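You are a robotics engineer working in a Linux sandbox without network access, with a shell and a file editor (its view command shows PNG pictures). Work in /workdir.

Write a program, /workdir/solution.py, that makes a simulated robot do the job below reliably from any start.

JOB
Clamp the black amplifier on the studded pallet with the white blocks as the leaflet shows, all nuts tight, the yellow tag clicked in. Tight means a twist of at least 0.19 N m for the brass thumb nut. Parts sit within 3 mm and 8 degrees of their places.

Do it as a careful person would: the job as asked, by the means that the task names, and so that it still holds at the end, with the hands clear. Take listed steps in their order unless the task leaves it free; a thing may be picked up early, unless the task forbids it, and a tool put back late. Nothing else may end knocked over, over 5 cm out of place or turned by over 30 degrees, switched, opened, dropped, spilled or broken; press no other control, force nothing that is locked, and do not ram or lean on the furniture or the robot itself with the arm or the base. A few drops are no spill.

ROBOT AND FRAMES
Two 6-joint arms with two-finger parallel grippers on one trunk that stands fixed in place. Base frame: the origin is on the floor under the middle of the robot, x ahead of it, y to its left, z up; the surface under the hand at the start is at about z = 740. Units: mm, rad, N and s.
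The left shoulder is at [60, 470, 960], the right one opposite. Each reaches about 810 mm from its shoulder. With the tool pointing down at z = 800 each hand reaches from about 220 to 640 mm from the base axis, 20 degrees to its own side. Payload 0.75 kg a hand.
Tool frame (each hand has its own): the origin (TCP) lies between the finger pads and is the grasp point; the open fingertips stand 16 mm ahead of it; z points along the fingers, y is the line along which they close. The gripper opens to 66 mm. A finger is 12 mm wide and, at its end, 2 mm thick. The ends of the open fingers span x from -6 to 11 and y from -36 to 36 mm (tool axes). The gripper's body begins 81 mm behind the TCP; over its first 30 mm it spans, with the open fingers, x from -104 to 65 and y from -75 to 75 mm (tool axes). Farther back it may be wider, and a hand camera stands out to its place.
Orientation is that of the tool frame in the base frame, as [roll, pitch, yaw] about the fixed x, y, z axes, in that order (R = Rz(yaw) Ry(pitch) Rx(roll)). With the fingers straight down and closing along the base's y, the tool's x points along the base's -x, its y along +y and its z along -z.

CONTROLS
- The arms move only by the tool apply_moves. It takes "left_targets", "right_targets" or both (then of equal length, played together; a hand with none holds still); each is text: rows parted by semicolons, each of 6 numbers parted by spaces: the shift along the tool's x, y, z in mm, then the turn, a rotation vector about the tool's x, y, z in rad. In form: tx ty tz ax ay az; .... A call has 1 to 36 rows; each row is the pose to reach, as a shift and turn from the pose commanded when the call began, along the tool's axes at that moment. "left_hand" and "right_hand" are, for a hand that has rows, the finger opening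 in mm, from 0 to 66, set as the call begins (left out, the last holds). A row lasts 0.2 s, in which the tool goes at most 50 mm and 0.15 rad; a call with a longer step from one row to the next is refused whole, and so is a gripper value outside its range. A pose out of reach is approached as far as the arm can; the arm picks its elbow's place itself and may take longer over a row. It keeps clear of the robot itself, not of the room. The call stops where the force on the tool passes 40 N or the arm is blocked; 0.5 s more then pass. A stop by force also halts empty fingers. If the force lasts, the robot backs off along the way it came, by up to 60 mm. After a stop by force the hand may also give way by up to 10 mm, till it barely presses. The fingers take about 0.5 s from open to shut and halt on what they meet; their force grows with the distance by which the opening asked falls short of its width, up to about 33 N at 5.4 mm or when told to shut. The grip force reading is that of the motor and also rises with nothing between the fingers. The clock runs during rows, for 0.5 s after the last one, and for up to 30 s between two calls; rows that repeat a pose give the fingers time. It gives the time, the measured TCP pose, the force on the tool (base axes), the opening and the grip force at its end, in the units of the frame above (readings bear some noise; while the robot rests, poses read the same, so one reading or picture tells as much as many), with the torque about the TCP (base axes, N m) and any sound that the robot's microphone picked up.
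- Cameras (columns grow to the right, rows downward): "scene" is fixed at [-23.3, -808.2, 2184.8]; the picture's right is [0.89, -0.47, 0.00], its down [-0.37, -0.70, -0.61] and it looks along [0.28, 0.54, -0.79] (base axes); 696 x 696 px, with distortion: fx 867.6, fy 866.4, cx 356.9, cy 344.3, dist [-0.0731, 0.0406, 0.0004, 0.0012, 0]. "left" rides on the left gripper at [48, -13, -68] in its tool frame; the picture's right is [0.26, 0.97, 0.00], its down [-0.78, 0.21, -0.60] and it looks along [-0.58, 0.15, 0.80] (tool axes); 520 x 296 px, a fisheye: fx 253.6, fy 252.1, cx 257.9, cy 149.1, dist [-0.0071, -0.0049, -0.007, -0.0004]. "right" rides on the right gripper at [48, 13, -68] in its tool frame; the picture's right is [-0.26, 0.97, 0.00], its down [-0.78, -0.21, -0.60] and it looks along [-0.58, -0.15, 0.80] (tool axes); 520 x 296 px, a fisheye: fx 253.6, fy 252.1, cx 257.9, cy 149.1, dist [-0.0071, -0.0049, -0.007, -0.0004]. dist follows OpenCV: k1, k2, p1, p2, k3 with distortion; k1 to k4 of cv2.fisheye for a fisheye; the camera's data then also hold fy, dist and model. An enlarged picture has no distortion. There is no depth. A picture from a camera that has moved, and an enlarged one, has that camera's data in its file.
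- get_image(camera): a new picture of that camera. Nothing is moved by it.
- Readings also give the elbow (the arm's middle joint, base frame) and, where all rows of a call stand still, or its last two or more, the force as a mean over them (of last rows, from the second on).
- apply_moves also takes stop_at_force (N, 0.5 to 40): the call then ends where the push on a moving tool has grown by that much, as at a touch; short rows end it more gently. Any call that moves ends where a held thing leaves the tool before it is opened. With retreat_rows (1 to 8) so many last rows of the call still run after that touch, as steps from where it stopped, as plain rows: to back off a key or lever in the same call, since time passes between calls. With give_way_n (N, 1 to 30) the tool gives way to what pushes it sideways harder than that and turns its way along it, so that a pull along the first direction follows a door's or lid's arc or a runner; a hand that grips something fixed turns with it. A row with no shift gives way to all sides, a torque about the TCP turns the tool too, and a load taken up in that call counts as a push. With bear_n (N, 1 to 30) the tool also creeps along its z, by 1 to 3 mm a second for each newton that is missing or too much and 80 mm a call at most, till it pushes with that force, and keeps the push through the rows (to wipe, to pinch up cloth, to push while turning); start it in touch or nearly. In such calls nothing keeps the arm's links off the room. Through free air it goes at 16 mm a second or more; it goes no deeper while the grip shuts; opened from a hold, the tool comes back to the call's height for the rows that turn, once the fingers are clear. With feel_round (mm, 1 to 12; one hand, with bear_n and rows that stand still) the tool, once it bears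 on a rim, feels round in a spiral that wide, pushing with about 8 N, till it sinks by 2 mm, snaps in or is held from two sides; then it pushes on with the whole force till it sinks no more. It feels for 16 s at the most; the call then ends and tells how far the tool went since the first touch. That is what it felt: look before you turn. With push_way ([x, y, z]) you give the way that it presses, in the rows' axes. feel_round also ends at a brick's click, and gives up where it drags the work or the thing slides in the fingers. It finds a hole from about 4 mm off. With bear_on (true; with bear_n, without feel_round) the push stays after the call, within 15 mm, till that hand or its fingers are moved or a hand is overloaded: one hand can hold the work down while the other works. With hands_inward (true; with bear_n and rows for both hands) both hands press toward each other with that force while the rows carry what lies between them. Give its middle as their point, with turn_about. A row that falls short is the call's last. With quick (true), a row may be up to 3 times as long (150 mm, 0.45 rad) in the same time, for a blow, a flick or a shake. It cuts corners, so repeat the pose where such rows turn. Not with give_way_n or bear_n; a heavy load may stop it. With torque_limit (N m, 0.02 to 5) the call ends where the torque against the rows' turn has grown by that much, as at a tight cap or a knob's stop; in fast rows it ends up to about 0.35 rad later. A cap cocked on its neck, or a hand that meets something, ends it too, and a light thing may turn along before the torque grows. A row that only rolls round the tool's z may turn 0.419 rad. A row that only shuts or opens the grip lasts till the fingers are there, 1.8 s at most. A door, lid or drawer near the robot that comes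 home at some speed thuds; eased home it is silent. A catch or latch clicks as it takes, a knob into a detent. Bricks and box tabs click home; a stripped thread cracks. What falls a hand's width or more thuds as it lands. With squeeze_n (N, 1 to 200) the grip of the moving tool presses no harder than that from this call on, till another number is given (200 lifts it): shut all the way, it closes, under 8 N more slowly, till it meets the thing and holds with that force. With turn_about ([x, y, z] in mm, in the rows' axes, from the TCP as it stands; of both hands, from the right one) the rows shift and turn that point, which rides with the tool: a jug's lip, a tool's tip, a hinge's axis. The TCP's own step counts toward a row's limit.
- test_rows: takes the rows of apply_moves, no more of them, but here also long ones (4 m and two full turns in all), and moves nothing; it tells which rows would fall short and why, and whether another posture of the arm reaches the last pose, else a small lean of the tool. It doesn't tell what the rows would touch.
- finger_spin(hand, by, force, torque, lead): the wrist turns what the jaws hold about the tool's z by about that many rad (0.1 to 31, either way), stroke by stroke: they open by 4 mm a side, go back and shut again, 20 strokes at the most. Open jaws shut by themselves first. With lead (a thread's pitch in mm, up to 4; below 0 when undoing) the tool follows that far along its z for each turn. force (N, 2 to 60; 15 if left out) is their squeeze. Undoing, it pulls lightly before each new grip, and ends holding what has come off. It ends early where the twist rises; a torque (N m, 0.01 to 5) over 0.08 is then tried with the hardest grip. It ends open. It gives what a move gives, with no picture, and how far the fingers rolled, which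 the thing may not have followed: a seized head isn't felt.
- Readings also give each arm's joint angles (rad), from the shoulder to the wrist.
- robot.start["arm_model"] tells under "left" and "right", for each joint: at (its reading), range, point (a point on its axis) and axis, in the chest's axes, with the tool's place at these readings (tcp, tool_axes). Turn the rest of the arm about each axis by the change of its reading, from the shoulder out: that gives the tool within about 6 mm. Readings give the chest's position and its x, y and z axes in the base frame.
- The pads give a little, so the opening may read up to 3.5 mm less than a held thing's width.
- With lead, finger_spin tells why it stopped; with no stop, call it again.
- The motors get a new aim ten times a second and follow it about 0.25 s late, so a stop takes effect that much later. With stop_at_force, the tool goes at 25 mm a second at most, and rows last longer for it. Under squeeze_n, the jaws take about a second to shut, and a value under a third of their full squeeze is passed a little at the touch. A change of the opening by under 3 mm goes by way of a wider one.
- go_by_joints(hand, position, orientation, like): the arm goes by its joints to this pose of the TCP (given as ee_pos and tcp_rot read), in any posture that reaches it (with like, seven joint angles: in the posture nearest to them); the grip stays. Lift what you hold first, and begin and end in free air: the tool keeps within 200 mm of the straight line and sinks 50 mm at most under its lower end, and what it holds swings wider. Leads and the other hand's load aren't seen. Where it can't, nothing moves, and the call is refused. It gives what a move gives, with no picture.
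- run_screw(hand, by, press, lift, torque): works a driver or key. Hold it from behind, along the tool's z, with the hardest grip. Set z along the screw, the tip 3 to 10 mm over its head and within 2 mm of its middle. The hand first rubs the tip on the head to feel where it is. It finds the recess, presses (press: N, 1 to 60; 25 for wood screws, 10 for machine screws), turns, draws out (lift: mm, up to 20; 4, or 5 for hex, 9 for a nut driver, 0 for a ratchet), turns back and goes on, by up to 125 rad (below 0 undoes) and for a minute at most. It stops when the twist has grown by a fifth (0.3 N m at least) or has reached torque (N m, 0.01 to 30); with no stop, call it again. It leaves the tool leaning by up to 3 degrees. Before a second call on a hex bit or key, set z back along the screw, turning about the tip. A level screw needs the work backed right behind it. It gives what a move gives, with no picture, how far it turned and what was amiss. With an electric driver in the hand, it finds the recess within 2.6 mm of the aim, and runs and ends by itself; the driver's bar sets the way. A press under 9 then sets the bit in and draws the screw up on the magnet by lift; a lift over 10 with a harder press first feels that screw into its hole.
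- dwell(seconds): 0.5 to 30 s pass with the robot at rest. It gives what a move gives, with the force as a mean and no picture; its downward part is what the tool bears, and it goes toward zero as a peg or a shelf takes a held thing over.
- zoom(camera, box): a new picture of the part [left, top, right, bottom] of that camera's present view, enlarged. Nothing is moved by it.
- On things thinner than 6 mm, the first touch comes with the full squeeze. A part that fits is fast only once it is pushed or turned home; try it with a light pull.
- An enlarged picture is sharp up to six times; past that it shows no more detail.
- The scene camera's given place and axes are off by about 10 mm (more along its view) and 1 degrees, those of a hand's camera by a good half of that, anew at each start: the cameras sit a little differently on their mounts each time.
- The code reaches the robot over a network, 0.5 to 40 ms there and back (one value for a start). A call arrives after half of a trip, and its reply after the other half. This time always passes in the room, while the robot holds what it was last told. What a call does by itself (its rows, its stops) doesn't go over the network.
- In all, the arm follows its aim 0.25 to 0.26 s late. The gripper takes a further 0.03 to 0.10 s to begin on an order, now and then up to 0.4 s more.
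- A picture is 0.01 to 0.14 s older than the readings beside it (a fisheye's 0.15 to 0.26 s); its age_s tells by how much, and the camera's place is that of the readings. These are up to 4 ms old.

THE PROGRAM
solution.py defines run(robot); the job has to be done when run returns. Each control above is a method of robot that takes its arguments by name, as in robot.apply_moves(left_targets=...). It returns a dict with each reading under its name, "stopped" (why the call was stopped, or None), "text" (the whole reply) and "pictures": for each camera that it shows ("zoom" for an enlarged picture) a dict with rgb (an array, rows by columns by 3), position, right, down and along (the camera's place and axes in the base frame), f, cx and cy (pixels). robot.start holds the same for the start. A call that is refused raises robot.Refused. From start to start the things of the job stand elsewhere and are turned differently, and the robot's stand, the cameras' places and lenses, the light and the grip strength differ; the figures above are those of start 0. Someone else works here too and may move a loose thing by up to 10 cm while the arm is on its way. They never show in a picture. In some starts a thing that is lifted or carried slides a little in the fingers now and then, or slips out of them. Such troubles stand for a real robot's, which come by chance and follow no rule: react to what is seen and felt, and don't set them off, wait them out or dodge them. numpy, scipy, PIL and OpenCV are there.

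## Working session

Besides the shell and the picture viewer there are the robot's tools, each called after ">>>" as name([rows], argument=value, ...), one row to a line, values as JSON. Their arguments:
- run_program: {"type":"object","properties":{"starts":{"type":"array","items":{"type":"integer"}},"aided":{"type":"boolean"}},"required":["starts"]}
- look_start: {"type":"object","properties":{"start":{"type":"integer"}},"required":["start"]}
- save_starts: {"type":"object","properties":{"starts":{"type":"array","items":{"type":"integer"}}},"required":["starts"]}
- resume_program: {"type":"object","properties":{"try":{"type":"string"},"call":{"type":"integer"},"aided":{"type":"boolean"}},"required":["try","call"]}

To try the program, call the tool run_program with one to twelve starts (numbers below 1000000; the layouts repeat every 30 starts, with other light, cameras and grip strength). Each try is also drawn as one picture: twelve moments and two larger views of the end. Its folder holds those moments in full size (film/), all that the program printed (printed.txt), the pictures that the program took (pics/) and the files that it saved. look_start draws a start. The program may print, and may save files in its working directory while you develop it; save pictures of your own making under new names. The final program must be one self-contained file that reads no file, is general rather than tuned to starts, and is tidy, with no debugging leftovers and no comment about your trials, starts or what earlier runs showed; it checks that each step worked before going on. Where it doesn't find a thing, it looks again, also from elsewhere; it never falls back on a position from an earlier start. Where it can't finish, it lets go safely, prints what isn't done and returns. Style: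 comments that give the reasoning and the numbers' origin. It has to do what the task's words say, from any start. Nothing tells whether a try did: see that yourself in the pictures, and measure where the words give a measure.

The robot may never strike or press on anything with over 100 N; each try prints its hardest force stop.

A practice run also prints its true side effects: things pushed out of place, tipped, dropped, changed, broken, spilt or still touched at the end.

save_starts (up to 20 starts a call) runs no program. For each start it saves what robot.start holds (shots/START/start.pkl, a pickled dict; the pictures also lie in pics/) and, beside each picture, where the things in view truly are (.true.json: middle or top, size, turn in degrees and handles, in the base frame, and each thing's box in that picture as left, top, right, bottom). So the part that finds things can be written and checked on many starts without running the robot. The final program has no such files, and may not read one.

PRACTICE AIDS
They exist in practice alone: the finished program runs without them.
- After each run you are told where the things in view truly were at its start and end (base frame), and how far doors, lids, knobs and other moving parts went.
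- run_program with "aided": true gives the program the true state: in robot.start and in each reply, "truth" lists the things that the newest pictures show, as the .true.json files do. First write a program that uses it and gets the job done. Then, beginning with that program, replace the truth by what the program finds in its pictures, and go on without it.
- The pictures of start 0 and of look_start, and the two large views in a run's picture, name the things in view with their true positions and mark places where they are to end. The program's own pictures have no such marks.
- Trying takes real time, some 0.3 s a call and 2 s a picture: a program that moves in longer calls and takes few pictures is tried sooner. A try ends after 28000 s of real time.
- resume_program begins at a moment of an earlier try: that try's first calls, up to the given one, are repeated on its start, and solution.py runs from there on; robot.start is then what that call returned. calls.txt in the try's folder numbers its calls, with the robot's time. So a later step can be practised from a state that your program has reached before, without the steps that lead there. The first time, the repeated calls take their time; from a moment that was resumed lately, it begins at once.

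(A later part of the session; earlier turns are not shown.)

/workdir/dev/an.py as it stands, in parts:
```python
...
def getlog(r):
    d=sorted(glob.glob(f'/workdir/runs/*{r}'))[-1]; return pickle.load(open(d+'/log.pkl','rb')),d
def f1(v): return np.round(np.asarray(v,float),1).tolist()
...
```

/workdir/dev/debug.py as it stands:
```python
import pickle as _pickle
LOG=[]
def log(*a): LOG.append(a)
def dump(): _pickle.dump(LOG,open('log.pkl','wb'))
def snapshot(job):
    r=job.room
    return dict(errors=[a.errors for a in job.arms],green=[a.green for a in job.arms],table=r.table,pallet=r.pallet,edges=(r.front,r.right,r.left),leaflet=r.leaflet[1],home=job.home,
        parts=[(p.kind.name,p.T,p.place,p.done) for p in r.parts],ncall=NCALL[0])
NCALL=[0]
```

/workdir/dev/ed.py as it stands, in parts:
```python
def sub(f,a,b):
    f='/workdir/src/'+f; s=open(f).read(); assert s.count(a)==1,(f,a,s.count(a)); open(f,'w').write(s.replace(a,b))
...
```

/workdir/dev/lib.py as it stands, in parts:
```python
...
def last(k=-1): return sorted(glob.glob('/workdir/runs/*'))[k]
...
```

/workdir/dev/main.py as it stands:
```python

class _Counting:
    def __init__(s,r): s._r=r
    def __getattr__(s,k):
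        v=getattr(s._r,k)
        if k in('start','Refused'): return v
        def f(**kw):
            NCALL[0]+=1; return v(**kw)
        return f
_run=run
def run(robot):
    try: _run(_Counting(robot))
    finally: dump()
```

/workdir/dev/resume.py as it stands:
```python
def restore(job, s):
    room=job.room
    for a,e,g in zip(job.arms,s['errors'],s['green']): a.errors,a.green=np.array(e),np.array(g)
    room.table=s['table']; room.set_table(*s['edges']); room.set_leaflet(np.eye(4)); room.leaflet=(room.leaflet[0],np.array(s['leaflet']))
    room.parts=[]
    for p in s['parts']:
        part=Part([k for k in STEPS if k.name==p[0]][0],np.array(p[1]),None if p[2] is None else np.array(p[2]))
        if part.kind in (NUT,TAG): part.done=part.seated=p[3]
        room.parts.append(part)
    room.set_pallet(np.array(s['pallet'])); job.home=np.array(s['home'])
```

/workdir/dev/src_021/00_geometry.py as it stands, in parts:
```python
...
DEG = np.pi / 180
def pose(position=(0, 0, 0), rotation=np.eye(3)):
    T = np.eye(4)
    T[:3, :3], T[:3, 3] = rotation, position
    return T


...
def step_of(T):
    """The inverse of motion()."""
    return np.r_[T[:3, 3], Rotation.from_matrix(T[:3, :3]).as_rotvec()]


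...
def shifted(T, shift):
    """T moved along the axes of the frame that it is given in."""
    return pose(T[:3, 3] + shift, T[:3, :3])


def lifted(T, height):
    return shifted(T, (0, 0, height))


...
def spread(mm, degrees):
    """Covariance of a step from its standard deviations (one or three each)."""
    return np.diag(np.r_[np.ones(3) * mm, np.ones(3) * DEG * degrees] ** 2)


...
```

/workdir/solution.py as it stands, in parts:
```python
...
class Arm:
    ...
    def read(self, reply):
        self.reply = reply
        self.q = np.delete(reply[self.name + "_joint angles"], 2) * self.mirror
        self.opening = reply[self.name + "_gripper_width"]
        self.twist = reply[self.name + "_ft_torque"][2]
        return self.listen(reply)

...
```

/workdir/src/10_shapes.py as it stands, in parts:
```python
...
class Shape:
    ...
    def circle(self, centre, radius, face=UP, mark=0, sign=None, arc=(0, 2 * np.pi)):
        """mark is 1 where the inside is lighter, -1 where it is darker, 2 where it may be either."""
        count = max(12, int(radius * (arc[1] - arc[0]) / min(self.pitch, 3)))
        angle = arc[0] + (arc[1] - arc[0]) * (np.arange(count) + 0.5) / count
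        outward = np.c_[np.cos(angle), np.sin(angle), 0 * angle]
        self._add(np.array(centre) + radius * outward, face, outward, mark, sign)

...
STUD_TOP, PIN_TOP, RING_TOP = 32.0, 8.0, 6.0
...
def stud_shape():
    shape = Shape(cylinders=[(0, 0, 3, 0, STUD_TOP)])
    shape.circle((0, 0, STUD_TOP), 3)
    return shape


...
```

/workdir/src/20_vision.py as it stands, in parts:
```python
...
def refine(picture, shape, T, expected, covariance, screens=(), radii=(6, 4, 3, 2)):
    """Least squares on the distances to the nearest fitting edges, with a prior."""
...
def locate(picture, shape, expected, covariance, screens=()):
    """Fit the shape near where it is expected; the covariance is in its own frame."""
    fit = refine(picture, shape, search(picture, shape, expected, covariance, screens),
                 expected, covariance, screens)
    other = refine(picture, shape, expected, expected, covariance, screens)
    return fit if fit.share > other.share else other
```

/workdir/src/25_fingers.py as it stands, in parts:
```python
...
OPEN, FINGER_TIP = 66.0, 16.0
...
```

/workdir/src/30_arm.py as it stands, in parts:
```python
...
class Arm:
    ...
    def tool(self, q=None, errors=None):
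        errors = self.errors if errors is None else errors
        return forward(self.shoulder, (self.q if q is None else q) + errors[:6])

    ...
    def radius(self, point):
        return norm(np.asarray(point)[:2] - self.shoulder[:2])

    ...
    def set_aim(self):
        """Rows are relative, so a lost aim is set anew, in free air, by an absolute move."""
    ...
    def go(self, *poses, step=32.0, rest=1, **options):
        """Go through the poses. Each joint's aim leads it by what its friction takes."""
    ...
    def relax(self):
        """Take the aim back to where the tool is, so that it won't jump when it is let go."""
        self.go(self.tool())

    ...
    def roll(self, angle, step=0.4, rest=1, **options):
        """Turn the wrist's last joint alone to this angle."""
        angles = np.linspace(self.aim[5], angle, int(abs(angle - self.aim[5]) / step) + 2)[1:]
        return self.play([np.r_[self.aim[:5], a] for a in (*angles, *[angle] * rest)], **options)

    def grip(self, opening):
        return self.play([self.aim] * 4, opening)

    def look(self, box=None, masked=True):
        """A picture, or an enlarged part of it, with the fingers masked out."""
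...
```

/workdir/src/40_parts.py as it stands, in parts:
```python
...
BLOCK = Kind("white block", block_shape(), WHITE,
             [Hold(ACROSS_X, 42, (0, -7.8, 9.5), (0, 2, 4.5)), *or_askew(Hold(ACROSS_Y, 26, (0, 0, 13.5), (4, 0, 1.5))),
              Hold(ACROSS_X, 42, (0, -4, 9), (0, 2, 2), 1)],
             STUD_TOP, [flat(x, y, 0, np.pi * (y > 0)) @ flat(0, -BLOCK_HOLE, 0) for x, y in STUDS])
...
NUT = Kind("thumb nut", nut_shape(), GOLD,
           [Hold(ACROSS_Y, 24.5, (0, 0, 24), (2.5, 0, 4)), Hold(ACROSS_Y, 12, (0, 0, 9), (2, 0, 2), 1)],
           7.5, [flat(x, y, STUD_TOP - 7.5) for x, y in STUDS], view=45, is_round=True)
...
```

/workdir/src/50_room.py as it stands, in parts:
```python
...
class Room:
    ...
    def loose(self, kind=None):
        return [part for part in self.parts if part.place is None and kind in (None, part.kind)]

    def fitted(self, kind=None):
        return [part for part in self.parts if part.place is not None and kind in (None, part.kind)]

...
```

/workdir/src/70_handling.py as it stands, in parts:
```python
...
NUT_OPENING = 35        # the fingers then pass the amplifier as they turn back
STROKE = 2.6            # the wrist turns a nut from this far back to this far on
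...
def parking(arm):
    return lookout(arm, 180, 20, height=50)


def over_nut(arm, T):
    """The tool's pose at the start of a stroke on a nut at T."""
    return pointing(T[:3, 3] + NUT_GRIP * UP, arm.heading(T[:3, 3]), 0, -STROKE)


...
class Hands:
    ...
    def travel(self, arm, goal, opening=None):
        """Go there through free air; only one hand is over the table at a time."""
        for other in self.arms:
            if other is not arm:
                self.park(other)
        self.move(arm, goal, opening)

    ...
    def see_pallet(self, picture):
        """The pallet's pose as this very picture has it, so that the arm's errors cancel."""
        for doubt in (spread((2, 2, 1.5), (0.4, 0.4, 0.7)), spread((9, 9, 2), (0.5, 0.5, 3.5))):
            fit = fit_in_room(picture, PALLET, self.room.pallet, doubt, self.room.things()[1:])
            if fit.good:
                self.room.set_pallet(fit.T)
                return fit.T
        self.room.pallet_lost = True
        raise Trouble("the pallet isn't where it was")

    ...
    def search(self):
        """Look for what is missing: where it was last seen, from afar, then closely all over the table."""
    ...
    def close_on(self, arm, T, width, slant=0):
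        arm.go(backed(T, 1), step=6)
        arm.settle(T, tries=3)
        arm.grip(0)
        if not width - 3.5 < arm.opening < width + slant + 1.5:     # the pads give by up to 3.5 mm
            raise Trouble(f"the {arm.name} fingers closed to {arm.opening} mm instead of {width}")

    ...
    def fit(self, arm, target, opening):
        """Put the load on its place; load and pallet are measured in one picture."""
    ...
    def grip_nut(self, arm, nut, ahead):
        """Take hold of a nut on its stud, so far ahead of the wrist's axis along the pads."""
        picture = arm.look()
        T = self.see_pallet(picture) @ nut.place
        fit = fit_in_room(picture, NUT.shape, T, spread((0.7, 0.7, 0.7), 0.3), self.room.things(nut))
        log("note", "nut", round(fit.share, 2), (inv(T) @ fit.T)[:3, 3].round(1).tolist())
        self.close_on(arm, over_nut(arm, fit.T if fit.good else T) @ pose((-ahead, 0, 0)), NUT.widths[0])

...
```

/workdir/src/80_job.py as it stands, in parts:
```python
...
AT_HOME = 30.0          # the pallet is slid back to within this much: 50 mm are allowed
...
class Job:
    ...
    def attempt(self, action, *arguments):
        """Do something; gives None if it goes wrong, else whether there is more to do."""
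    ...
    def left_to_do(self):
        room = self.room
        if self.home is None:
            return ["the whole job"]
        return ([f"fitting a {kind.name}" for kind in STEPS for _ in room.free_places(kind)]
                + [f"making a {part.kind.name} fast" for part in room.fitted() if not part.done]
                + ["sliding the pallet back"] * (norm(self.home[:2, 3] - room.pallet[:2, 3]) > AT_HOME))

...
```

```bash
cd /workdir/dev; cat > /tmp/e.py <<'EOF'
from ed import *
sub('10_shapes.py','''    shape.circle((0, 0, STUD_TOP), 3)
    return shape''','''    for height in (0, STUD_TOP):
        shape.circle((0, 0, height), 3)
    return shape''')
sub('80_job.py','''                + ["sliding the pallet back"] * (norm(self.home[:2, 3] - room.pallet[:2, 3]) > AT_HOME))''',
'''                + ["sliding the pallet back"] * int(norm(self.home[:2, 3] - room.pallet[:2, 3]) > AT_HOME))''')
sub('70_handling.py','''        for doubt in (spread((2, 2, 1.5), (0.4, 0.4, 0.7)), spread((9, 9, 2), (0.5, 0.5, 3.5))):
''','''        # A calibrated camera has the pallet's height right to 0.5 mm, and its tilt to 0.1 degrees.
        for doubt in (spread((2, 2, 0.8), (0.15, 0.15, 0.7)), spread((9, 9, 1), (0.2, 0.2, 3.5))):
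''')
sub('20_vision.py','''    fit = refine(picture, shape, search(picture, shape, expected, covariance, screens),
                 expected, covariance, screens)
    other = refine(picture, shape, expected, expected, covariance, screens)
    return fit if fit.share > other.share else other
''','''    def worth(fit):
        off = step_of(inv(expected) @ fit.T)
        return fit.share - 0.003 * off @ inv(covariance) @ off

    return max((refine(picture, shape, T, expected, covariance, screens)
                for T in (expected, search(picture, shape, expected, covariance, screens))), key=worth)
''')
EOF
PYTHONPATH=. python /tmp/e.py
cat > mksn.py <<'EOF'
from an import *
def lit(x):
    if isinstance(x,np.ndarray): return np.round(x,6).tolist()
    if isinstance(x,(list,tuple)): return [lit(y) for y in x]
    if isinstance(x,dict): return {k:lit(v) for k,v in x.items()}
    if isinstance(x,np.generic): return x.item()
    return x
out={}
for a in sys.argv[1:]:
    r,_,n=a.partition(':'); L,d=getlog(r)
    s=[l for l in L if l[0]=='step'][int(n or 0)][3]
    p=[l for l in L if l[0]=='look'][0][5]
    out[r]=lit(s)
    out[r]['f']=float(p['f']); out[r]['cx']=float(p['cx']); out[r]['cy']=float(p['cy'])
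print('SN=',out)
print('''def mine(robot):
    p=robot.start["pictures"]["left"]
    return min(SN.items(),key=lambda kv: abs(kv[1]["f"]-p["f"])+abs(kv[1]["cx"]-p["cx"])+abs(kv[1]["cy"]-p["cy"]))
def restored(robot,fresh=True):
    name,s=mine(robot); job=Job(_Counting(robot)); restore(job,s); print(name)
    if fresh:
        for arm in job.arms:
            arm.set_aim(); arm.go(shifted(arm.tool(), (min(0, 230 - arm.tool()[0, 3]), 0, 0)), parking(arm), opening=OPEN)
    return name,job
''')
EOF
python mksn.py 023_start60 023_start72 021_start34 > sn.py; grep -o "'f': [0-9.]*" sn.py
cat > exp_torque.py <<'EOF'
def run(robot):
    try: experiment(robot)
    finally: dump()
def experiment(robot):
    name,job=restored(robot); room,hands=job.room,job.hands
    k=min(range(4),key=lambda k:job.arms[1].radius((room.pallet@NUT.places[k])[:3,3]))
    for kind in (BLOCK,NUT):
        for _ in range(8):
            if room.fitted(kind): break
            log("step",0,0,snapshot(job))
            if room.lost_at is not None: hands.search()
            holder=next((a for a in job.arms if a.load),None)
            if holder: job.attempt(hands.set_aside,holder)
            if job.attempt(job.carry,room.loose(kind),[room.pallet@kind.places[k]],True) is None: job.attempt(job.recover)
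    nut=room.fitted(NUT)[0]; arm=job.arms[1]
    log("step",0,0,snapshot(job))
    hands.travel(arm,lifted(over_nut(arm,nut.T),25),NUT_OPENING)
    def back():
        arm.relax(); arm.grip(NUT_OPENING); arm.set_aim(); arm.roll(-STROKE,rest=3)
    def truth():
        t=robot.get_image(camera="right")["truth"]; P=nut.T[:2,3]
        n=min((x for x in t if 'nut' in x['name']),key=lambda x:norm(np.array(x['centre'][:2])-P)); p=[x for x in t if 'pallet' in x['name']][0]
        b=min((x for x in t if 'block' in x['name']),key=lambda x:norm(np.array(x['centre'][:2])-P))
        return n['yaw'],p['yaw'],b['yaw']
    for i in range(7):
        hands.grip_nut(arm,nut,0); arm.roll(STROKE,0.4); nut.place=lifted(nut.place,-0.825); print('free',arm.twist,end=' '); back()
    log("step",0,0,snapshot(job))
    def slow(label,n,ahead,deeper=0,step=0.12):
        nut.place=lifted(nut.place,-deeper)
        T=hands.see_pallet(arm.look())@nut.place
        nut.place=lifted(nut.place,deeper)
        try: hands.close_on(arm,over_nut(arm,T)@pose((-ahead,0,0)),24.5)
        except Trouble as t: print(t)
        q0=arm.q[5]; out=[]
        for i in range(n):
            arm.roll(arm.aim[5]+step,0.4,rest=0); out.append(f"{(arm.q[5]-q0)/DEG:.0f}:{arm.twist:.2f}/{(arm.aim[5]-arm.q[5])*15:.2f}")
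        w=arm.opening; back(); print('\n',label,ahead,deeper,' '.join(out),'w',w,'true',truth(),NCALL[0])
    print('\nstart',truth())
    # free roll, for the friction
    out=[]
    for i in range(4):
        arm.roll(arm.aim[5]+0.12,0.4,rest=0); out.append(f"{arm.twist:.2f}/{(arm.aim[5]-arm.q[5])*15:.2f}")
    print('air',out); arm.roll(-STROKE,rest=3)
    slow('a',9,0); nut.place=lifted(nut.place,-0.3)
    slow('b',14,0,step=0.07)
    for ahead,deeper in ((0,0),(2,0),(2,0),(3,0),(2,4),(2,4),(2,8),(2,8),(2,12),(2,12)):
        slow('v',5,ahead,deeper,0.1)
EOF
./build.sh dev/resume.py dev/sn.py dev/exp_torque.py
```

```text
'f': 253.6
'f': 253.6
'f': 253.6
```

>>> run_program(starts=[60,72,34], aided=true)

```text
start 60: the program crashed; ended at 0 s after 0 calls; force stops 0; side effects: none; picture: runs/024_start60/film.png
truly, at the start (base frame, mm): studded pallet middle [381.0, 101.0, 762.0], turned -95.0 degrees; blue rest middle [304.0, 427.0, 749.0], turned 52.0 degrees; blue rest middle [297.0, 347.0, 749.0], turned 70.0 degrees; black amplifier middle [532.0, 381.0, 754.0], turned 125.0 degrees; white clamp block middle [338.0, -147.0, 749.0], turned -123.0 degrees; white clamp block middle [570.0, -121.0, 749.0], turned -110.0 degrees; white clamp block middle [400.0, -217.0, 749.0], turned -141.0 degrees; white clamp block middle [595.0, -189.0, 749.0], turned 53.0 degrees; brass thumb nut middle [408.0, -144.0, 754.0], turned -15.0 degrees; brass thumb nut middle [469.0, -143.0, 754.0], turned 78.0 degrees; brass thumb nut middle [572.0, 17.0, 754.0], turned 95.0 degrees; brass thumb nut middle [598.0, -56.0, 754.0], turned -140.0 degrees; yellow code tag middle [585.0, 144.0, 748.0], turned 136.0 degrees; leaflet middle [772.0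, 35.0, 873.0], turned -87.0 degrees
truly, at the end (base frame, mm): studded pallet middle [381.0, 101.0, 762.0], turned -95.0 degrees; blue rest middle [304.0, 427.0, 749.0], turned 52.0 degrees; blue rest middle [297.0, 347.0, 749.0], turned 70.0 degrees; black amplifier middle [532.0, 381.0, 754.0], turned 125.0 degrees; white clamp block middle [338.0, -147.0, 749.0], turned -123.0 degrees; white clamp block middle [570.0, -121.0, 749.0], turned -110.0 degrees; white clamp block middle [400.0, -217.0, 749.0], turned -141.0 degrees; white clamp block middle [595.0, -189.0, 749.0], turned 53.0 degrees; brass thumb nut middle [408.0, -144.0, 754.0], turned -15.0 degrees; brass thumb nut middle [469.0, -143.0, 754.0], turned 78.0 degrees; brass thumb nut middle [572.0, 17.0, 754.0], turned 95.0 degrees; brass thumb nut middle [598.0, -56.0, 754.0], turned -140.0 degrees; yellow code tag middle [585.0, 144.0, 748.0], turned 136.0 degrees; leaflet middle [772.0, 35.0, 873.0], turned -87.0 degrees
Traceback (most recent call last):
  File "solution.py", line 2149, in run
    try: experiment(robot)
         ~~~~~~~~~~^^^^^^^
  File "solution.py", line 2152, in experiment
    name,job=restored(robot); room,hands=job.room,job.hands
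             ~~~~~~~~^^^^^^^
  File "solution.py", line 2142, in restored
    name,s=mine(robot); job=Job(_Counting(robot)); restore(job,s); print(name)
                                ^^^^^^^^^
NameError: name '_Counting' is not defined. Did you mean: 'pointing'?

start 72: the program crashed; ended at 0 s after 0 calls; force stops 0; side effects: none; picture: runs/024_start72/film.png
truly, at the start (base frame, mm): studded pallet middle [364.0, 98.0, 762.0], turned 95.0 degrees; blue rest middle [321.0, 326.0, 749.0], turned 169.0 degrees; blue rest middle [594.0, 66.0, 749.0], turned -174.0 degrees; black amplifier middle [514.0, 330.0, 754.0], turned 173.0 degrees; white clamp block middle [533.0, -356.0, 749.0], turned -51.0 degrees; white clamp block middle [308.0, -325.0, 749.0], turned 73.0 degrees; white clamp block middle [571.0, -127.0, 749.0], turned -103.0 degrees; white clamp block middle [469.0, -164.0, 749.0], turned -110.0 degrees; brass thumb nut middle [484.0, -288.0, 754.0], turned 132.0 degrees; brass thumb nut middle [451.0, -235.0, 754.0], turned 147.0 degrees; brass thumb nut middle [315.0, -239.0, 754.0], turned -20.0 degrees; brass thumb nut middle [544.0, -248.0, 754.0], turned -142.0 degrees; yellow code tag middle [669.0, 255.0, 748.0], turned 43.0 degrees
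truly, at the end (base frame, mm): studded pallet middle [364.0, 98.0, 762.0], turned 95.0 degrees; blue rest middle [321.0, 326.0, 749.0], turned 169.0 degrees; blue rest middle [594.0, 66.0, 749.0], turned -174.0 degrees; black amplifier middle [514.0, 330.0, 754.0], turned 173.0 degrees; white clamp block middle [533.0, -356.0, 749.0], turned -51.0 degrees; white clamp block middle [308.0, -325.0, 749.0], turned 73.0 degrees; white clamp block middle [571.0, -127.0, 749.0], turned -103.0 degrees; white clamp block middle [469.0, -164.0, 749.0], turned -110.0 degrees; brass thumb nut middle [484.0, -288.0, 754.0], turned 132.0 degrees; brass thumb nut middle [451.0, -235.0, 754.0], turned 147.0 degrees; brass thumb nut middle [315.0, -239.0, 754.0], turned -20.0 degrees; brass thumb nut middle [544.0, -248.0, 754.0], turned -142.0 degrees; yellow code tag middle [669.0, 255.0, 748.0], turned 43.0 degrees
Traceback (most recent call last):
  File "solution.py", line 2149, in run
    try: experiment(robot)
         ~~~~~~~~~~^^^^^^^
  File "solution.py", line 2152, in experiment
    name,job=restored(robot); room,hands=job.room,job.hands
             ~~~~~~~~^^^^^^^
  File "solution.py", line 2142, in restored
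    name,s=mine(robot); job=Job(_Counting(robot)); restore(job,s); print(name)
                                ^^^^^^^^^
NameError: name '_Counting' is not defined. Did you mean: 'pointing'?

start 34: the program crashed; ended at 0 s after 0 calls; force stops 0; side effects: none; picture: runs/024_start34/film.png
truly, at the start (base frame, mm): studded pallet middle [431.0, -106.0, 762.0], turned -1.0 degrees; blue rest middle [482.0, 231.0, 749.0], turned -20.0 degrees; blue rest middle [371.0, 117.0, 749.0], turned 89.0 degrees; black amplifier middle [519.0, 112.0, 754.0], turned -167.0 degrees; white clamp block middle [620.0, -335.0, 749.0], turned -179.0 degrees; white clamp block middle [360.0, -395.0, 749.0], turned -73.0 degrees; white clamp block middle [422.0, -289.0, 749.0], turned 2.0 degrees; white clamp block middle [352.0, -311.0, 749.0], turned -76.0 degrees; brass thumb nut middle [545.0, -363.0, 754.0], turned 15.0 degrees; brass thumb nut middle [419.0, -369.0, 754.0], turned -138.0 degrees; brass thumb nut middle [618.0, -238.0, 754.0], turned 129.0 degrees; brass thumb nut middle [427.0, -424.0, 754.0], turned 24.0 degrees; yellow code tag middle [572.0, 208.0, 748.0], turned -130.0 degrees
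truly, at the end (base frame, mm): studded pallet middle [431.0, -106.0, 762.0], turned -1.0 degrees; blue rest middle [482.0, 231.0, 749.0], turned -20.0 degrees; blue rest middle [371.0, 117.0, 749.0], turned 89.0 degrees; black amplifier middle [519.0, 112.0, 754.0], turned -167.0 degrees; white clamp block middle [620.0, -335.0, 749.0], turned -179.0 degrees; white clamp block middle [360.0, -395.0, 749.0], turned -73.0 degrees; white clamp block middle [422.0, -289.0, 749.0], turned 2.0 degrees; white clamp block middle [352.0, -311.0, 749.0], turned -76.0 degrees; brass thumb nut middle [545.0, -363.0, 754.0], turned 15.0 degrees; brass thumb nut middle [419.0, -369.0, 754.0], turned -138.0 degrees; brass thumb nut middle [618.0, -238.0, 754.0], turned 129.0 degrees; brass thumb nut middle [427.0, -424.0, 754.0], turned 24.0 degrees; yellow code tag middle [572.0, 208.0, 748.0], turned -130.0 degrees
Traceback (most recent call last):
  File "solution.py", line 2149, in run
    try: experiment(robot)
         ~~~~~~~~~~^^^^^^^
  File "solution.py", line 2152, in experiment
    name,job=restored(robot); room,hands=job.room,job.hands
             ~~~~~~~~^^^^^^^
  File "solution.py", line 2142, in restored
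    name,s=mine(robot); job=Job(_Counting(robot)); restore(job,s); print(name)
                                ^^^^^^^^^
NameError: name '_Counting' is not defined. Did you mean: 'pointing'?
```

```bash
cd /workdir/dev; python - <<'EOF'
s=open('main.py').read(); i=s.index('_run=run')
open('debug.py','a').write('\n'+s[:i]); open('main.py','w').write(s[i:])
s=open('mksn.py').read()
s=s.replace("""    out[r]['f']=float(p['f']); out[r]['cx']=float(p['cx']); out[r]['cy']=float(p['cy'])""","""    out[r]['key']=lit(list([l for l in L if l[0]=='play'][0][5]['right_ee_pos']))""")
s=s.replace("""key=lambda kv: abs(kv[1]["f"]-p["f"])+abs(kv[1]["cx"]-p["cx"])+abs(kv[1]["cy"]-p["cy"]))""","""key=lambda kv: norm(np.array(kv[1]["key"])-robot.start["right_ee_pos"]))""")
open('mksn.py','w').write(s)
EOF
cat > names.py <<'EOF'
# undefined globals, unused globals / methods, unused locals
import ast,builtins,symtable,sys,re
f=sys.argv[1]; src=open(f).read(); top=symtable.symtable(src,f,'exec')
defined={s.get_name() for s in top.get_symbols() if s.is_assigned() or s.is_imported() or s.is_namespace()}|set(dir(builtins))
def walk(t):
    for s in t.get_symbols():
        if s.is_referenced() and (s.is_global() or t is top) and s.get_name() not in defined: print('UNDEFINED',s.get_name(),t.get_name())
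    for c in t.get_children(): walk(c)
walk(top)
if len(sys.argv)>2:
    words=re.findall(r'\w+',src)
    tree=ast.parse(src)
    names={n.name for n in ast.walk(tree) if isinstance(n,(ast.FunctionDef,ast.ClassDef))}|(defined-set(dir(builtins)))|{n.attr for n in ast.walk(tree) if isinstance(n,ast.Attribute) and isinstance(n.ctx,ast.Store)}
    print('once:',[n for n in names if words.count(n)==1])
    loads={n.attr for n in ast.walk(tree) if isinstance(n,ast.Attribute) and isinstance(n.ctx,ast.Load)}
    print('stored only:',{n.attr for n in ast.walk(tree) if isinstance(n,ast.Attribute) and isinstance(n.ctx,ast.Store)}-loads)
    for fn in ast.walk(tree):
        if isinstance(fn,ast.FunctionDef):
            st={n.id for n in ast.walk(fn) if isinstance(n,ast.Name) and isinstance(n.ctx,ast.Store)}|{a.arg for a in fn.args.args}
            ld={n.id for n in ast.walk(fn) if isinstance(n,ast.Name) and isinstance(n.ctx,ast.Load)}
            if st-ld-{'_','self'}: print('unused in',fn.name,st-ld-{'_','self'})
    print('long lines',[i+1 for i,l in enumerate(src.split('\n')) if len(l)>120])
EOF
cat > build.sh <<'EOF'
#!/bin/bash
cd /workdir; cat src/*.py dev/debug.py "$@" > solution.py; python dev/names.py solution.py
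EOF
python mksn.py 023_start60 023_start72 021_start34 > sn.py; grep -o "'key': [^]]*" sn.py; ./build.sh dev/resume.py dev/sn.py dev/exp_torque.py
```

```text
'key': [341.5, -86.0, 995.7
'key': [275.6, -85.5, 1067.2
'key': [350.1, -226.5, 993.8
```

>>> run_program(starts=[60,72,34], aided=true)

```text
start 60: the program ran to its end; ended at 471 s after 341 calls; force stops 0; side effects: none; picture: runs/025_start60/film.png
truly, at the start (base frame, mm): studded pallet middle [381.0, 101.0, 762.0], turned -95.0 degrees; blue rest middle [304.0, 427.0, 749.0], turned 52.0 degrees; blue rest middle [297.0, 347.0, 749.0], turned 70.0 degrees; black amplifier middle [532.0, 381.0, 754.0], turned 125.0 degrees; white clamp block middle [338.0, -147.0, 749.0], turned -123.0 degrees; white clamp block middle [570.0, -121.0, 749.0], turned -110.0 degrees; white clamp block middle [400.0, -217.0, 749.0], turned -141.0 degrees; white clamp block middle [595.0, -189.0, 749.0], turned 53.0 degrees; brass thumb nut middle [408.0, -144.0, 754.0], turned -15.0 degrees; brass thumb nut middle [469.0, -143.0, 754.0], turned 78.0 degrees; brass thumb nut middle [572.0, 17.0, 754.0], turned 95.0 degrees; brass thumb nut middle [598.0, -56.0, 754.0], turned -140.0 degrees; yellow code tag middle [585.0, 144.0, 748.0], turned 136.0 degrees; leaflet middle [772.0, 35.0, 873.0], turned -87.0 degrees
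truly, at the end (base frame, mm): studded pallet middle [372.0, 81.0, 762.0], turned -94.0 degrees; blue rest middle [304.0, 427.0, 749.0], turned 52.0 degrees; blue rest middle [297.0, 347.0, 749.0], turned 70.0 degrees; black amplifier middle [532.0, 381.0, 754.0], turned 125.0 degrees; white clamp block middle [326.0, 49.0, 761.0], turned -94.0 degrees; white clamp block middle [570.0, -121.0, 749.0], turned -110.0 degrees; white clamp block middle [400.0, -217.0, 749.0], turned -141.0 degrees; white clamp block middle [595.0, -189.0, 749.0], turned 53.0 degrees; brass thumb nut middle [408.0, -144.0, 754.0], turned -15.0 degrees; brass thumb nut middle [320.0, 49.0, 784.0], turned 75.0 degrees; brass thumb nut middle [572.0, 17.0, 754.0], turned 95.0 degrees; brass thumb nut middle [598.0, -56.0, 754.0], turned -140.0 degrees; yellow code tag middle [585.0, 144.0, 748.0], turned 136.0 degrees; leaflet middle [772.0, 35.0, 873.0], turned -87.0 degrees
023_start60
Trouble: a white block isn't where it was
free 0.08 free 0.07 free 0.08 free 0.09 free 0.1 free 0.07 free 0.07 
start (-158.0, -94.0, -94.0)
air ['0.08/0.13', '0.06/0.08', '0.08/0.09', '0.05/0.09']

 a 0 0 6:0.11/0.18 13:0.10/0.18 20:0.06/0.09 27:0.09/0.09 34:0.11/0.08 41:0.10/0.11 48:0.08/0.15 55:0.09/0.14 61:0.04/0.14 w 23.3 true (139.0, -93.0, -93.0) 181

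 b 0 0 4:0.05/0.12 8:0.11/0.06 12:0.08/0.09 16:0.07/0.09 20:0.11/0.08 24:0.11/0.11 28:0.08/0.11 32:0.14/0.18 36:0.15/0.17 39:0.20/0.20 43:0.25/0.23 47:0.29/0.20 51:0.37/0.29 55:0.31/0.23 w 23.8 true (87.0, -94.0, -94.0) 204

 v 0 0 5:0.17/0.26 11:0.16/0.23 17:0.11/0.18 22:0.33/0.23 28:0.32/0.29 w 24.0 true (86.0, -94.0, -94.0) 216

 v 2 0 5:0.22/0.20 11:0.22/0.15 17:0.13/0.14 22:0.24/0.23 28:0.30/0.26 w 23.9 true (85.0, -94.0, -94.0) 230

 v 2 0 5:0.18/0.23 11:0.12/0.18 17:0.08/0.09 22:0.19/0.17 28:0.30/0.23 w 23.6 true (85.0, -93.0, -93.0) 244

 v 3 0 5:0.23/0.24 11:0.20/0.16 17:0.10/0.12 22:0.23/0.24 28:0.32/0.22 w 24.0 true (84.0, -93.0, -93.0) 255

 v 2 4 5:0.21/0.18 11:0.18/0.14 17:0.12/0.09 23:0.22/0.17 28:0.39/0.26 w 23.7 true (84.0, -93.0, -94.0) 266

 v 2 4 5:0.27/0.22 11:0.19/0.18 17:0.12/0.18 23:0.14/0.16 28:0.32/0.27 w 23.5 true (83.0, -93.0, -94.0) 278

 v 2 8 5:0.24/0.20 11:0.16/0.21 17:0.13/0.06 23:0.15/0.20 28:0.29/0.26 w 23.5 true (83.0, -94.0, -94.0) 289

 v 2 8 5:0.25/0.15 11:0.20/0.15 17:0.19/0.11 22:0.17/0.20 28:0.31/0.18 w 23.4 true (82.0, -93.0, -94.0) 303

 v 2 12 5:0.26/0.13 11:0.18/0.18 17:0.16/0.15 23:0.17/0.09 28:0.25/0.18 w 23.0 true (82.0, -93.0, -94.0) 317

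 v 2 12 4:0.50/0.39 10:0.54/0.32 16:0.49/0.30 22:0.37/0.23 28:0.30/0.29 w 22.0 true (75.0, -94.0, -94.0) 328

start 72: the program ran to its end; ended at 351 s after 295 calls; force stops 0; side effects: none; picture: runs/025_start72/film.png
truly, at the start (base frame, mm): studded pallet middle [364.0, 98.0, 762.0], turned 95.0 degrees; blue rest middle [321.0, 326.0, 749.0], turned 169.0 degrees; blue rest middle [594.0, 66.0, 749.0], turned -174.0 degrees; black amplifier middle [514.0, 330.0, 754.0], turned 173.0 degrees; white clamp block middle [533.0, -356.0, 749.0], turned -51.0 degrees; white clamp block middle [308.0, -325.0, 749.0], turned 73.0 degrees; white clamp block middle [571.0, -127.0, 749.0], turned -103.0 degrees; white clamp block middle [469.0, -164.0, 749.0], turned -110.0 degrees; brass thumb nut middle [484.0, -288.0, 754.0], turned 132.0 degrees; brass thumb nut middle [451.0, -235.0, 754.0], turned 147.0 degrees; brass thumb nut middle [315.0, -239.0, 754.0], turned -20.0 degrees; brass thumb nut middle [544.0, -248.0, 754.0], turned -142.0 degrees; yellow code tag middle [669.0, 255.0, 748.0], turned 43.0 degrees
truly, at the end (base frame, mm): studded pallet middle [357.0, 85.0, 762.0], turned 91.0 degrees; blue rest middle [321.0, 326.0, 749.0], turned 169.0 degrees; blue rest middle [594.0, 66.0, 749.0], turned -174.0 degrees; black amplifier middle [514.0, 330.0, 754.0], turned 173.0 degrees; white clamp block middle [533.0, -356.0, 749.0], turned -51.0 degrees; white clamp block middle [308.0, -325.0, 749.0], turned 73.0 degrees; white clamp block middle [571.0, -127.0, 749.0], turned -103.0 degrees; white clamp block middle [314.0, 36.0, 761.0], turned -89.0 degrees; brass thumb nut middle [484.0, -288.0, 754.0], turned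 132.0 degrees; brass thumb nut middle [451.0, -235.0, 754.0], turned 147.0 degrees; brass thumb nut middle [309.0, 36.0, 784.0], turned -47.0 degrees; brass thumb nut middle [544.0, -248.0, 754.0], turned -142.0 degrees; yellow code tag middle [669.0, 255.0, 748.0], turned 43.0 degrees; leaflet middle [753.0, -4.0, 873.0], turned -92.0 degrees
023_start72
free 0.06 free 0.1 free 0.08 free 0.05 free 0.08 free 0.08 free 0.09 
start (88.0, 95.0, -86.0)
air ['0.03/0.07', '0.06/0.11', '0.00/0.09', '0.03/0.12']

 a 0 0 7:0.12/0.14 14:0.05/0.12 20:0.12/0.15 27:0.04/0.14 34:0.11/0.08 41:0.09/0.11 48:0.08/0.15 55:0.10/0.17 62:0.08/0.11 w 23.6 true (26.0, 95.0, -86.0) 132

 b 0 0 4:0.13/0.09 8:0.10/0.15 12:0.08/0.09 16:0.08/0.09 20:0.06/0.02 24:0.13/0.08 28:0.11/0.05 32:0.14/0.11 36:0.21/0.14 40:0.27/0.14 43:0.23/0.20 47:0.34/0.26 51:0.31/0.23 55:0.26/0.21 w 24.0 true (-23.0, 94.0, -86.0) 152

 v 0 0 5:0.10/0.15 10:0.26/0.32 16:0.41/0.35 22:0.44/0.30 28:0.38/0.26 w 23.7 true (-29.0, 93.0, -87.0) 166

 v 2 0 5:0.19/0.18 11:0.16/0.15 16:0.28/0.27 22:0.46/0.33 28:0.34/0.33 w 23.8 true (-30.0, 93.0, -87.0) 178

 v 2 0 5:0.22/0.19 11:0.12/0.10 17:0.23/0.10 22:0.43/0.27 28:0.40/0.28 w 23.6 true (-30.0, 93.0, -87.0) 191

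 v 3 0 5:0.24/0.19 11:0.13/0.21 16:0.19/0.24 22:0.37/0.22 28:0.41/0.25 w 23.7 true (-31.0, 93.0, -87.0) 205

 v 2 4 5:0.27/0.23 11:0.17/0.14 17:0.05/0.10 22:0.41/0.34 27:0.39/0.35 w 23.6 true (-32.0, 93.0, -87.0) 217

 v 2 4 5:0.27/0.19 11:0.15/0.21 17:0.15/0.09 22:0.32/0.22 28:0.38/0.31 w 23.8 true (-33.0, 93.0, -87.0) 229

 v 2 8 5:0.28/0.24 11:0.20/0.16 16:0.10/0.16 22:0.22/0.22 27:0.41/0.28 w 23.1 true (-34.0, 93.0, -87.0) 242

 v 2 8 5:0.29/0.27 10:0.26/0.22 16:0.18/0.18 22:0.24/0.13 27:0.51/0.34 w 23.5 true (-34.0, 93.0, -87.0) 256

 v 2 12 5:0.30/0.25 11:0.23/0.21 16:0.53/0.40 22:0.40/0.37 27:0.60/0.36 w 21.7 true (-38.0, 93.0, -88.0) 270

 v 2 12 4:0.72/0.49 10:0.77/0.46 16:0.62/0.34 22:0.51/0.33 28:0.44/0.28 w 22.0 true (-47.0, 91.0, -89.0) 282

start 34: the program ran to its end; ended at 354 s after 291 calls; force stops 0; side effects: none; picture: runs/025_start34/film.png
truly, at the start (base frame, mm): studded pallet middle [431.0, -106.0, 762.0], turned -1.0 degrees; blue rest middle [482.0, 231.0, 749.0], turned -20.0 degrees; blue rest middle [371.0, 117.0, 749.0], turned 89.0 degrees; black amplifier middle [519.0, 112.0, 754.0], turned -167.0 degrees; white clamp block middle [620.0, -335.0, 749.0], turned -179.0 degrees; white clamp block middle [360.0, -395.0, 749.0], turned -73.0 degrees; white clamp block middle [422.0, -289.0, 749.0], turned 2.0 degrees; white clamp block middle [352.0, -311.0, 749.0], turned -76.0 degrees; brass thumb nut middle [545.0, -363.0, 754.0], turned 15.0 degrees; brass thumb nut middle [419.0, -369.0, 754.0], turned -138.0 degrees; brass thumb nut middle [618.0, -238.0, 754.0], turned 129.0 degrees; brass thumb nut middle [427.0, -424.0, 754.0], turned 24.0 degrees; yellow code tag middle [572.0, 208.0, 748.0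], turned -130.0 degrees
truly, at the end (base frame, mm): studded pallet middle [426.0, -110.0, 762.0], turned -1.0 degrees; blue rest middle [482.0, 231.0, 749.0], turned -20.0 degrees; blue rest middle [371.0, 117.0, 749.0], turned 89.0 degrees; black amplifier middle [519.0, 112.0, 754.0], turned -167.0 degrees; white clamp block middle [620.0, -335.0, 749.0], turned -179.0 degrees; white clamp block middle [360.0, -395.0, 749.0], turned -73.0 degrees; white clamp block middle [376.0, -152.0, 761.0], turned -1.0 degrees; white clamp block middle [352.0, -311.0, 749.0], turned -76.0 degrees; brass thumb nut middle [377.0, -159.0, 784.0], turned 13.0 degrees; brass thumb nut middle [478.0, -415.0, 750.0], turned -146.0 degrees; brass thumb nut middle [618.0, -238.0, 754.0], turned 129.0 degrees; brass thumb nut middle [427.0, -424.0, 754.0], turned 24.0 degrees; yellow code tag middle [572.0, 208.0, 748.0], turned -130.0 degrees; leaflet middle [820.0, -141.0, 873.0], turned -89.0 degrees
021_start34
Trouble: a thumb nut isn't where it was
free 0.07 free 0.08 free 0.09 free 0.06 free 0.07 free 0.04 free 0.04 
start (110.0, -1.0, -1.0)
air ['0.06/0.13', '0.05/0.18', '0.03/0.09', '0.05/0.12']

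 a 0 0 6:0.09/0.13 13:0.12/0.10 20:0.10/0.18 27:0.07/0.16 34:0.10/0.13 41:0.08/0.18 47:0.10/0.21 55:0.07/0.12 61:0.08/0.13 w 23.6 true (51.0, -1.0, -1.0) 134

 b 0 0 3:0.08/0.12 7:0.10/0.21 11:0.13/0.22 15:0.15/0.28 19:0.16/0.27 23:0.19/0.28 27:0.21/0.27 31:0.26/0.27 35:0.28/0.30 39:0.25/0.19 43:0.21/0.18 47:0.08/0.12 51:0.11/0.15 56:0.15/0.07 w 23.2 true (27.0, -1.0, -1.0) 154

 v 0 0 4:0.29/0.18 10:0.23/0.13 16:0.22/0.16 22:0.21/0.15 28:0.08/0.07 w 23.6 true (26.0, -1.0, -1.0) 165

 v 2 0 5:0.24/0.26 11:0.26/0.21 17:0.18/0.17 23:0.13/0.14 29:0.05/0.11 w 23.6 true (25.0, -1.0, -1.0) 178

 v 2 0 5:0.22/0.20 11:0.29/0.18 17:0.24/0.14 22:0.16/0.27 28:0.12/0.11 w 23.5 true (25.0, -1.0, -1.0) 191

 v 3 0 5:0.24/0.12 10:0.31/0.33 16:0.25/0.24 22:0.14/0.09 27:0.13/0.25 w 24.0 true (24.0, -1.0, -1.0) 205

 v 2 4 5:0.22/0.15 10:0.30/0.21 16:0.22/0.15 22:0.24/0.15 28:0.14/0.17 w 23.8 true (23.0, -1.0, -1.0) 216

 v 2 4 5:0.19/0.18 10:0.33/0.27 16:0.24/0.23 22:0.20/0.18 28:0.16/0.11 w 23.7 true (23.0, -1.0, -1.0) 227

 v 2 8 5:0.19/0.11 10:0.29/0.17 16:0.23/0.12 23:0.19/0.00 28:0.17/0.11 w 23.6 true (22.0, -1.0, -1.0) 241

 v 2 8 6:0.10/0.20 11:0.29/0.23 17:0.22/0.14 23:0.17/0.05 29:0.09/0.08 w 23.7 true (22.0, -1.0, -1.0) 255

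 v 2 12 5:0.17/0.05 10:0.33/0.17 16:0.27/0.12 22:0.20/0.12 28:0.15/0.11 w 23.9 true (21.0, -1.0, -1.0) 266

 v 2 12 4:0.34/0.32 10:0.52/0.38 16:0.56/0.38 21:0.51/0.44 27:0.49/0.38 w 22.6 true (13.0, -1.0, -1.0) 278
```

```bash
cd /workdir/dev; python - <<'EOF'
from an import *
L,d=getlog('025_start34'); step=-1; nl=-1; last=None
for l in L:
    if l[0]=='step': step+=1; print('step',step)
    if l[0]=='trouble': print(l)
    if l[0]=='move': print('move',l[1],l[2],f1(l[3][:3,3]))
    if l[0]=='play': last=l
    if l[0]=='look' and step<4:
        nl+=1
        print(nl,last[5]['clock'],last[5]['right_ee_pos'],[(t['centre'],t['tilt']) for t in l[7] if 'nut' in t['name'] and t['centre'][1]<-340 and t['centre'][0]<520])
for r in ('025_start34','025_start60','025_start72'):
    L,d=getlog(r); print([l[5]['text'].split('heard')[1][:30] for l in L if l[0]=='play' and 'heard' in l[5]['text']])
EOF
```

```text
step 0
move white block right [424.6, -292.5, 739.6]
0 17.6 [426.6, -291.1, 825.5] [([419.0, -369.0, 754.0], 0), ([427.0, -424.0, 754.0], 0)]
1 20.0 [424.7, -289.6, 792.5] [([419.0, -369.0, 754.0], 0), ([427.0, -424.0, 754.0], 0)]
2 31.6 [382.8, -147.5, 825.2] [([419.0, -369.0, 754.0], 0), ([427.0, -424.0, 754.0], 0)]
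3 48.0 [381.0, -149.3, 826.3] [([419.0, -369.0, 754.0], 0), ([427.0, -424.0, 754.0], 0)]
step 1
move thumb nut right [421.2, -370.2, 739.6]
4 53.4 [423.0, -366.6, 830.5] [([478.0, -415.0, 750.0], 73), ([427.0, -424.0, 754.0], 0)]
('trouble', "a thumb nut isn't where it was")
step 2
5 61.9 [399.0, -373.2, 910.3] [([478.0, -415.0, 750.0], 73), ([427.0, -424.0, 754.0], 0)]
6 61.9 [399.0, -373.2, 910.3] [([478.0, -415.0, 750.0], 73), ([427.0, -424.0, 754.0], 0)]
move thumb nut right [547.6, -366.8, 739.6]
7 67.1 [549.2, -362.5, 832.3] [([478.0, -415.0, 750.0], 73), ([427.0, -424.0, 754.0], 0)]
8 69.3 [547.4, -363.0, 803.1] [([478.0, -415.0, 750.0], 73), ([427.0, -424.0, 754.0], 0)]
9 79.7 [383.4, -151.4, 835.5] [([478.0, -415.0, 750.0], 73), ([427.0, -424.0, 754.0], 0)]
10 94.4 [377.1, -155.5, 859.6] [([478.0, -415.0, 750.0], 73), ([427.0, -424.0, 754.0], 0)]
step 3
11 101.8 [380.3, -154.7, 839.9] [([478.0, -415.0, 750.0], 73), ([427.0, -424.0, 754.0], 0)]
12 117.1 [381.1, -154.1, 812.3] [([478.0, -415.0, 750.0], 73), ([427.0, -424.0, 754.0], 0)]
13 130.7 [379.8, -152.0, 814.4] [([478.0, -415.0, 750.0], 73), ([427.0, -424.0, 754.0], 0)]
14 143.1 [380.1, -153.4, 812.1] [([478.0, -415.0, 750.0], 73), ([427.0, -424.0, 754.0], 0)]
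15 156.7 [379.6, -153.8, 810.8] [([478.0, -415.0, 750.0], 73), ([427.0, -424.0, 754.0], 0)]
16 170.0 [378.1, -154.1, 811.0] [([478.0, -415.0, 750.0], 73), ([427.0, -424.0, 754.0], 0)]
17 185.9 [377.6, -154.7, 808.7] [([478.0, -415.0, 750.0], 73), ([427.0, -424.0, 754.0], 0)]
step 4
[]
[]
[]
```

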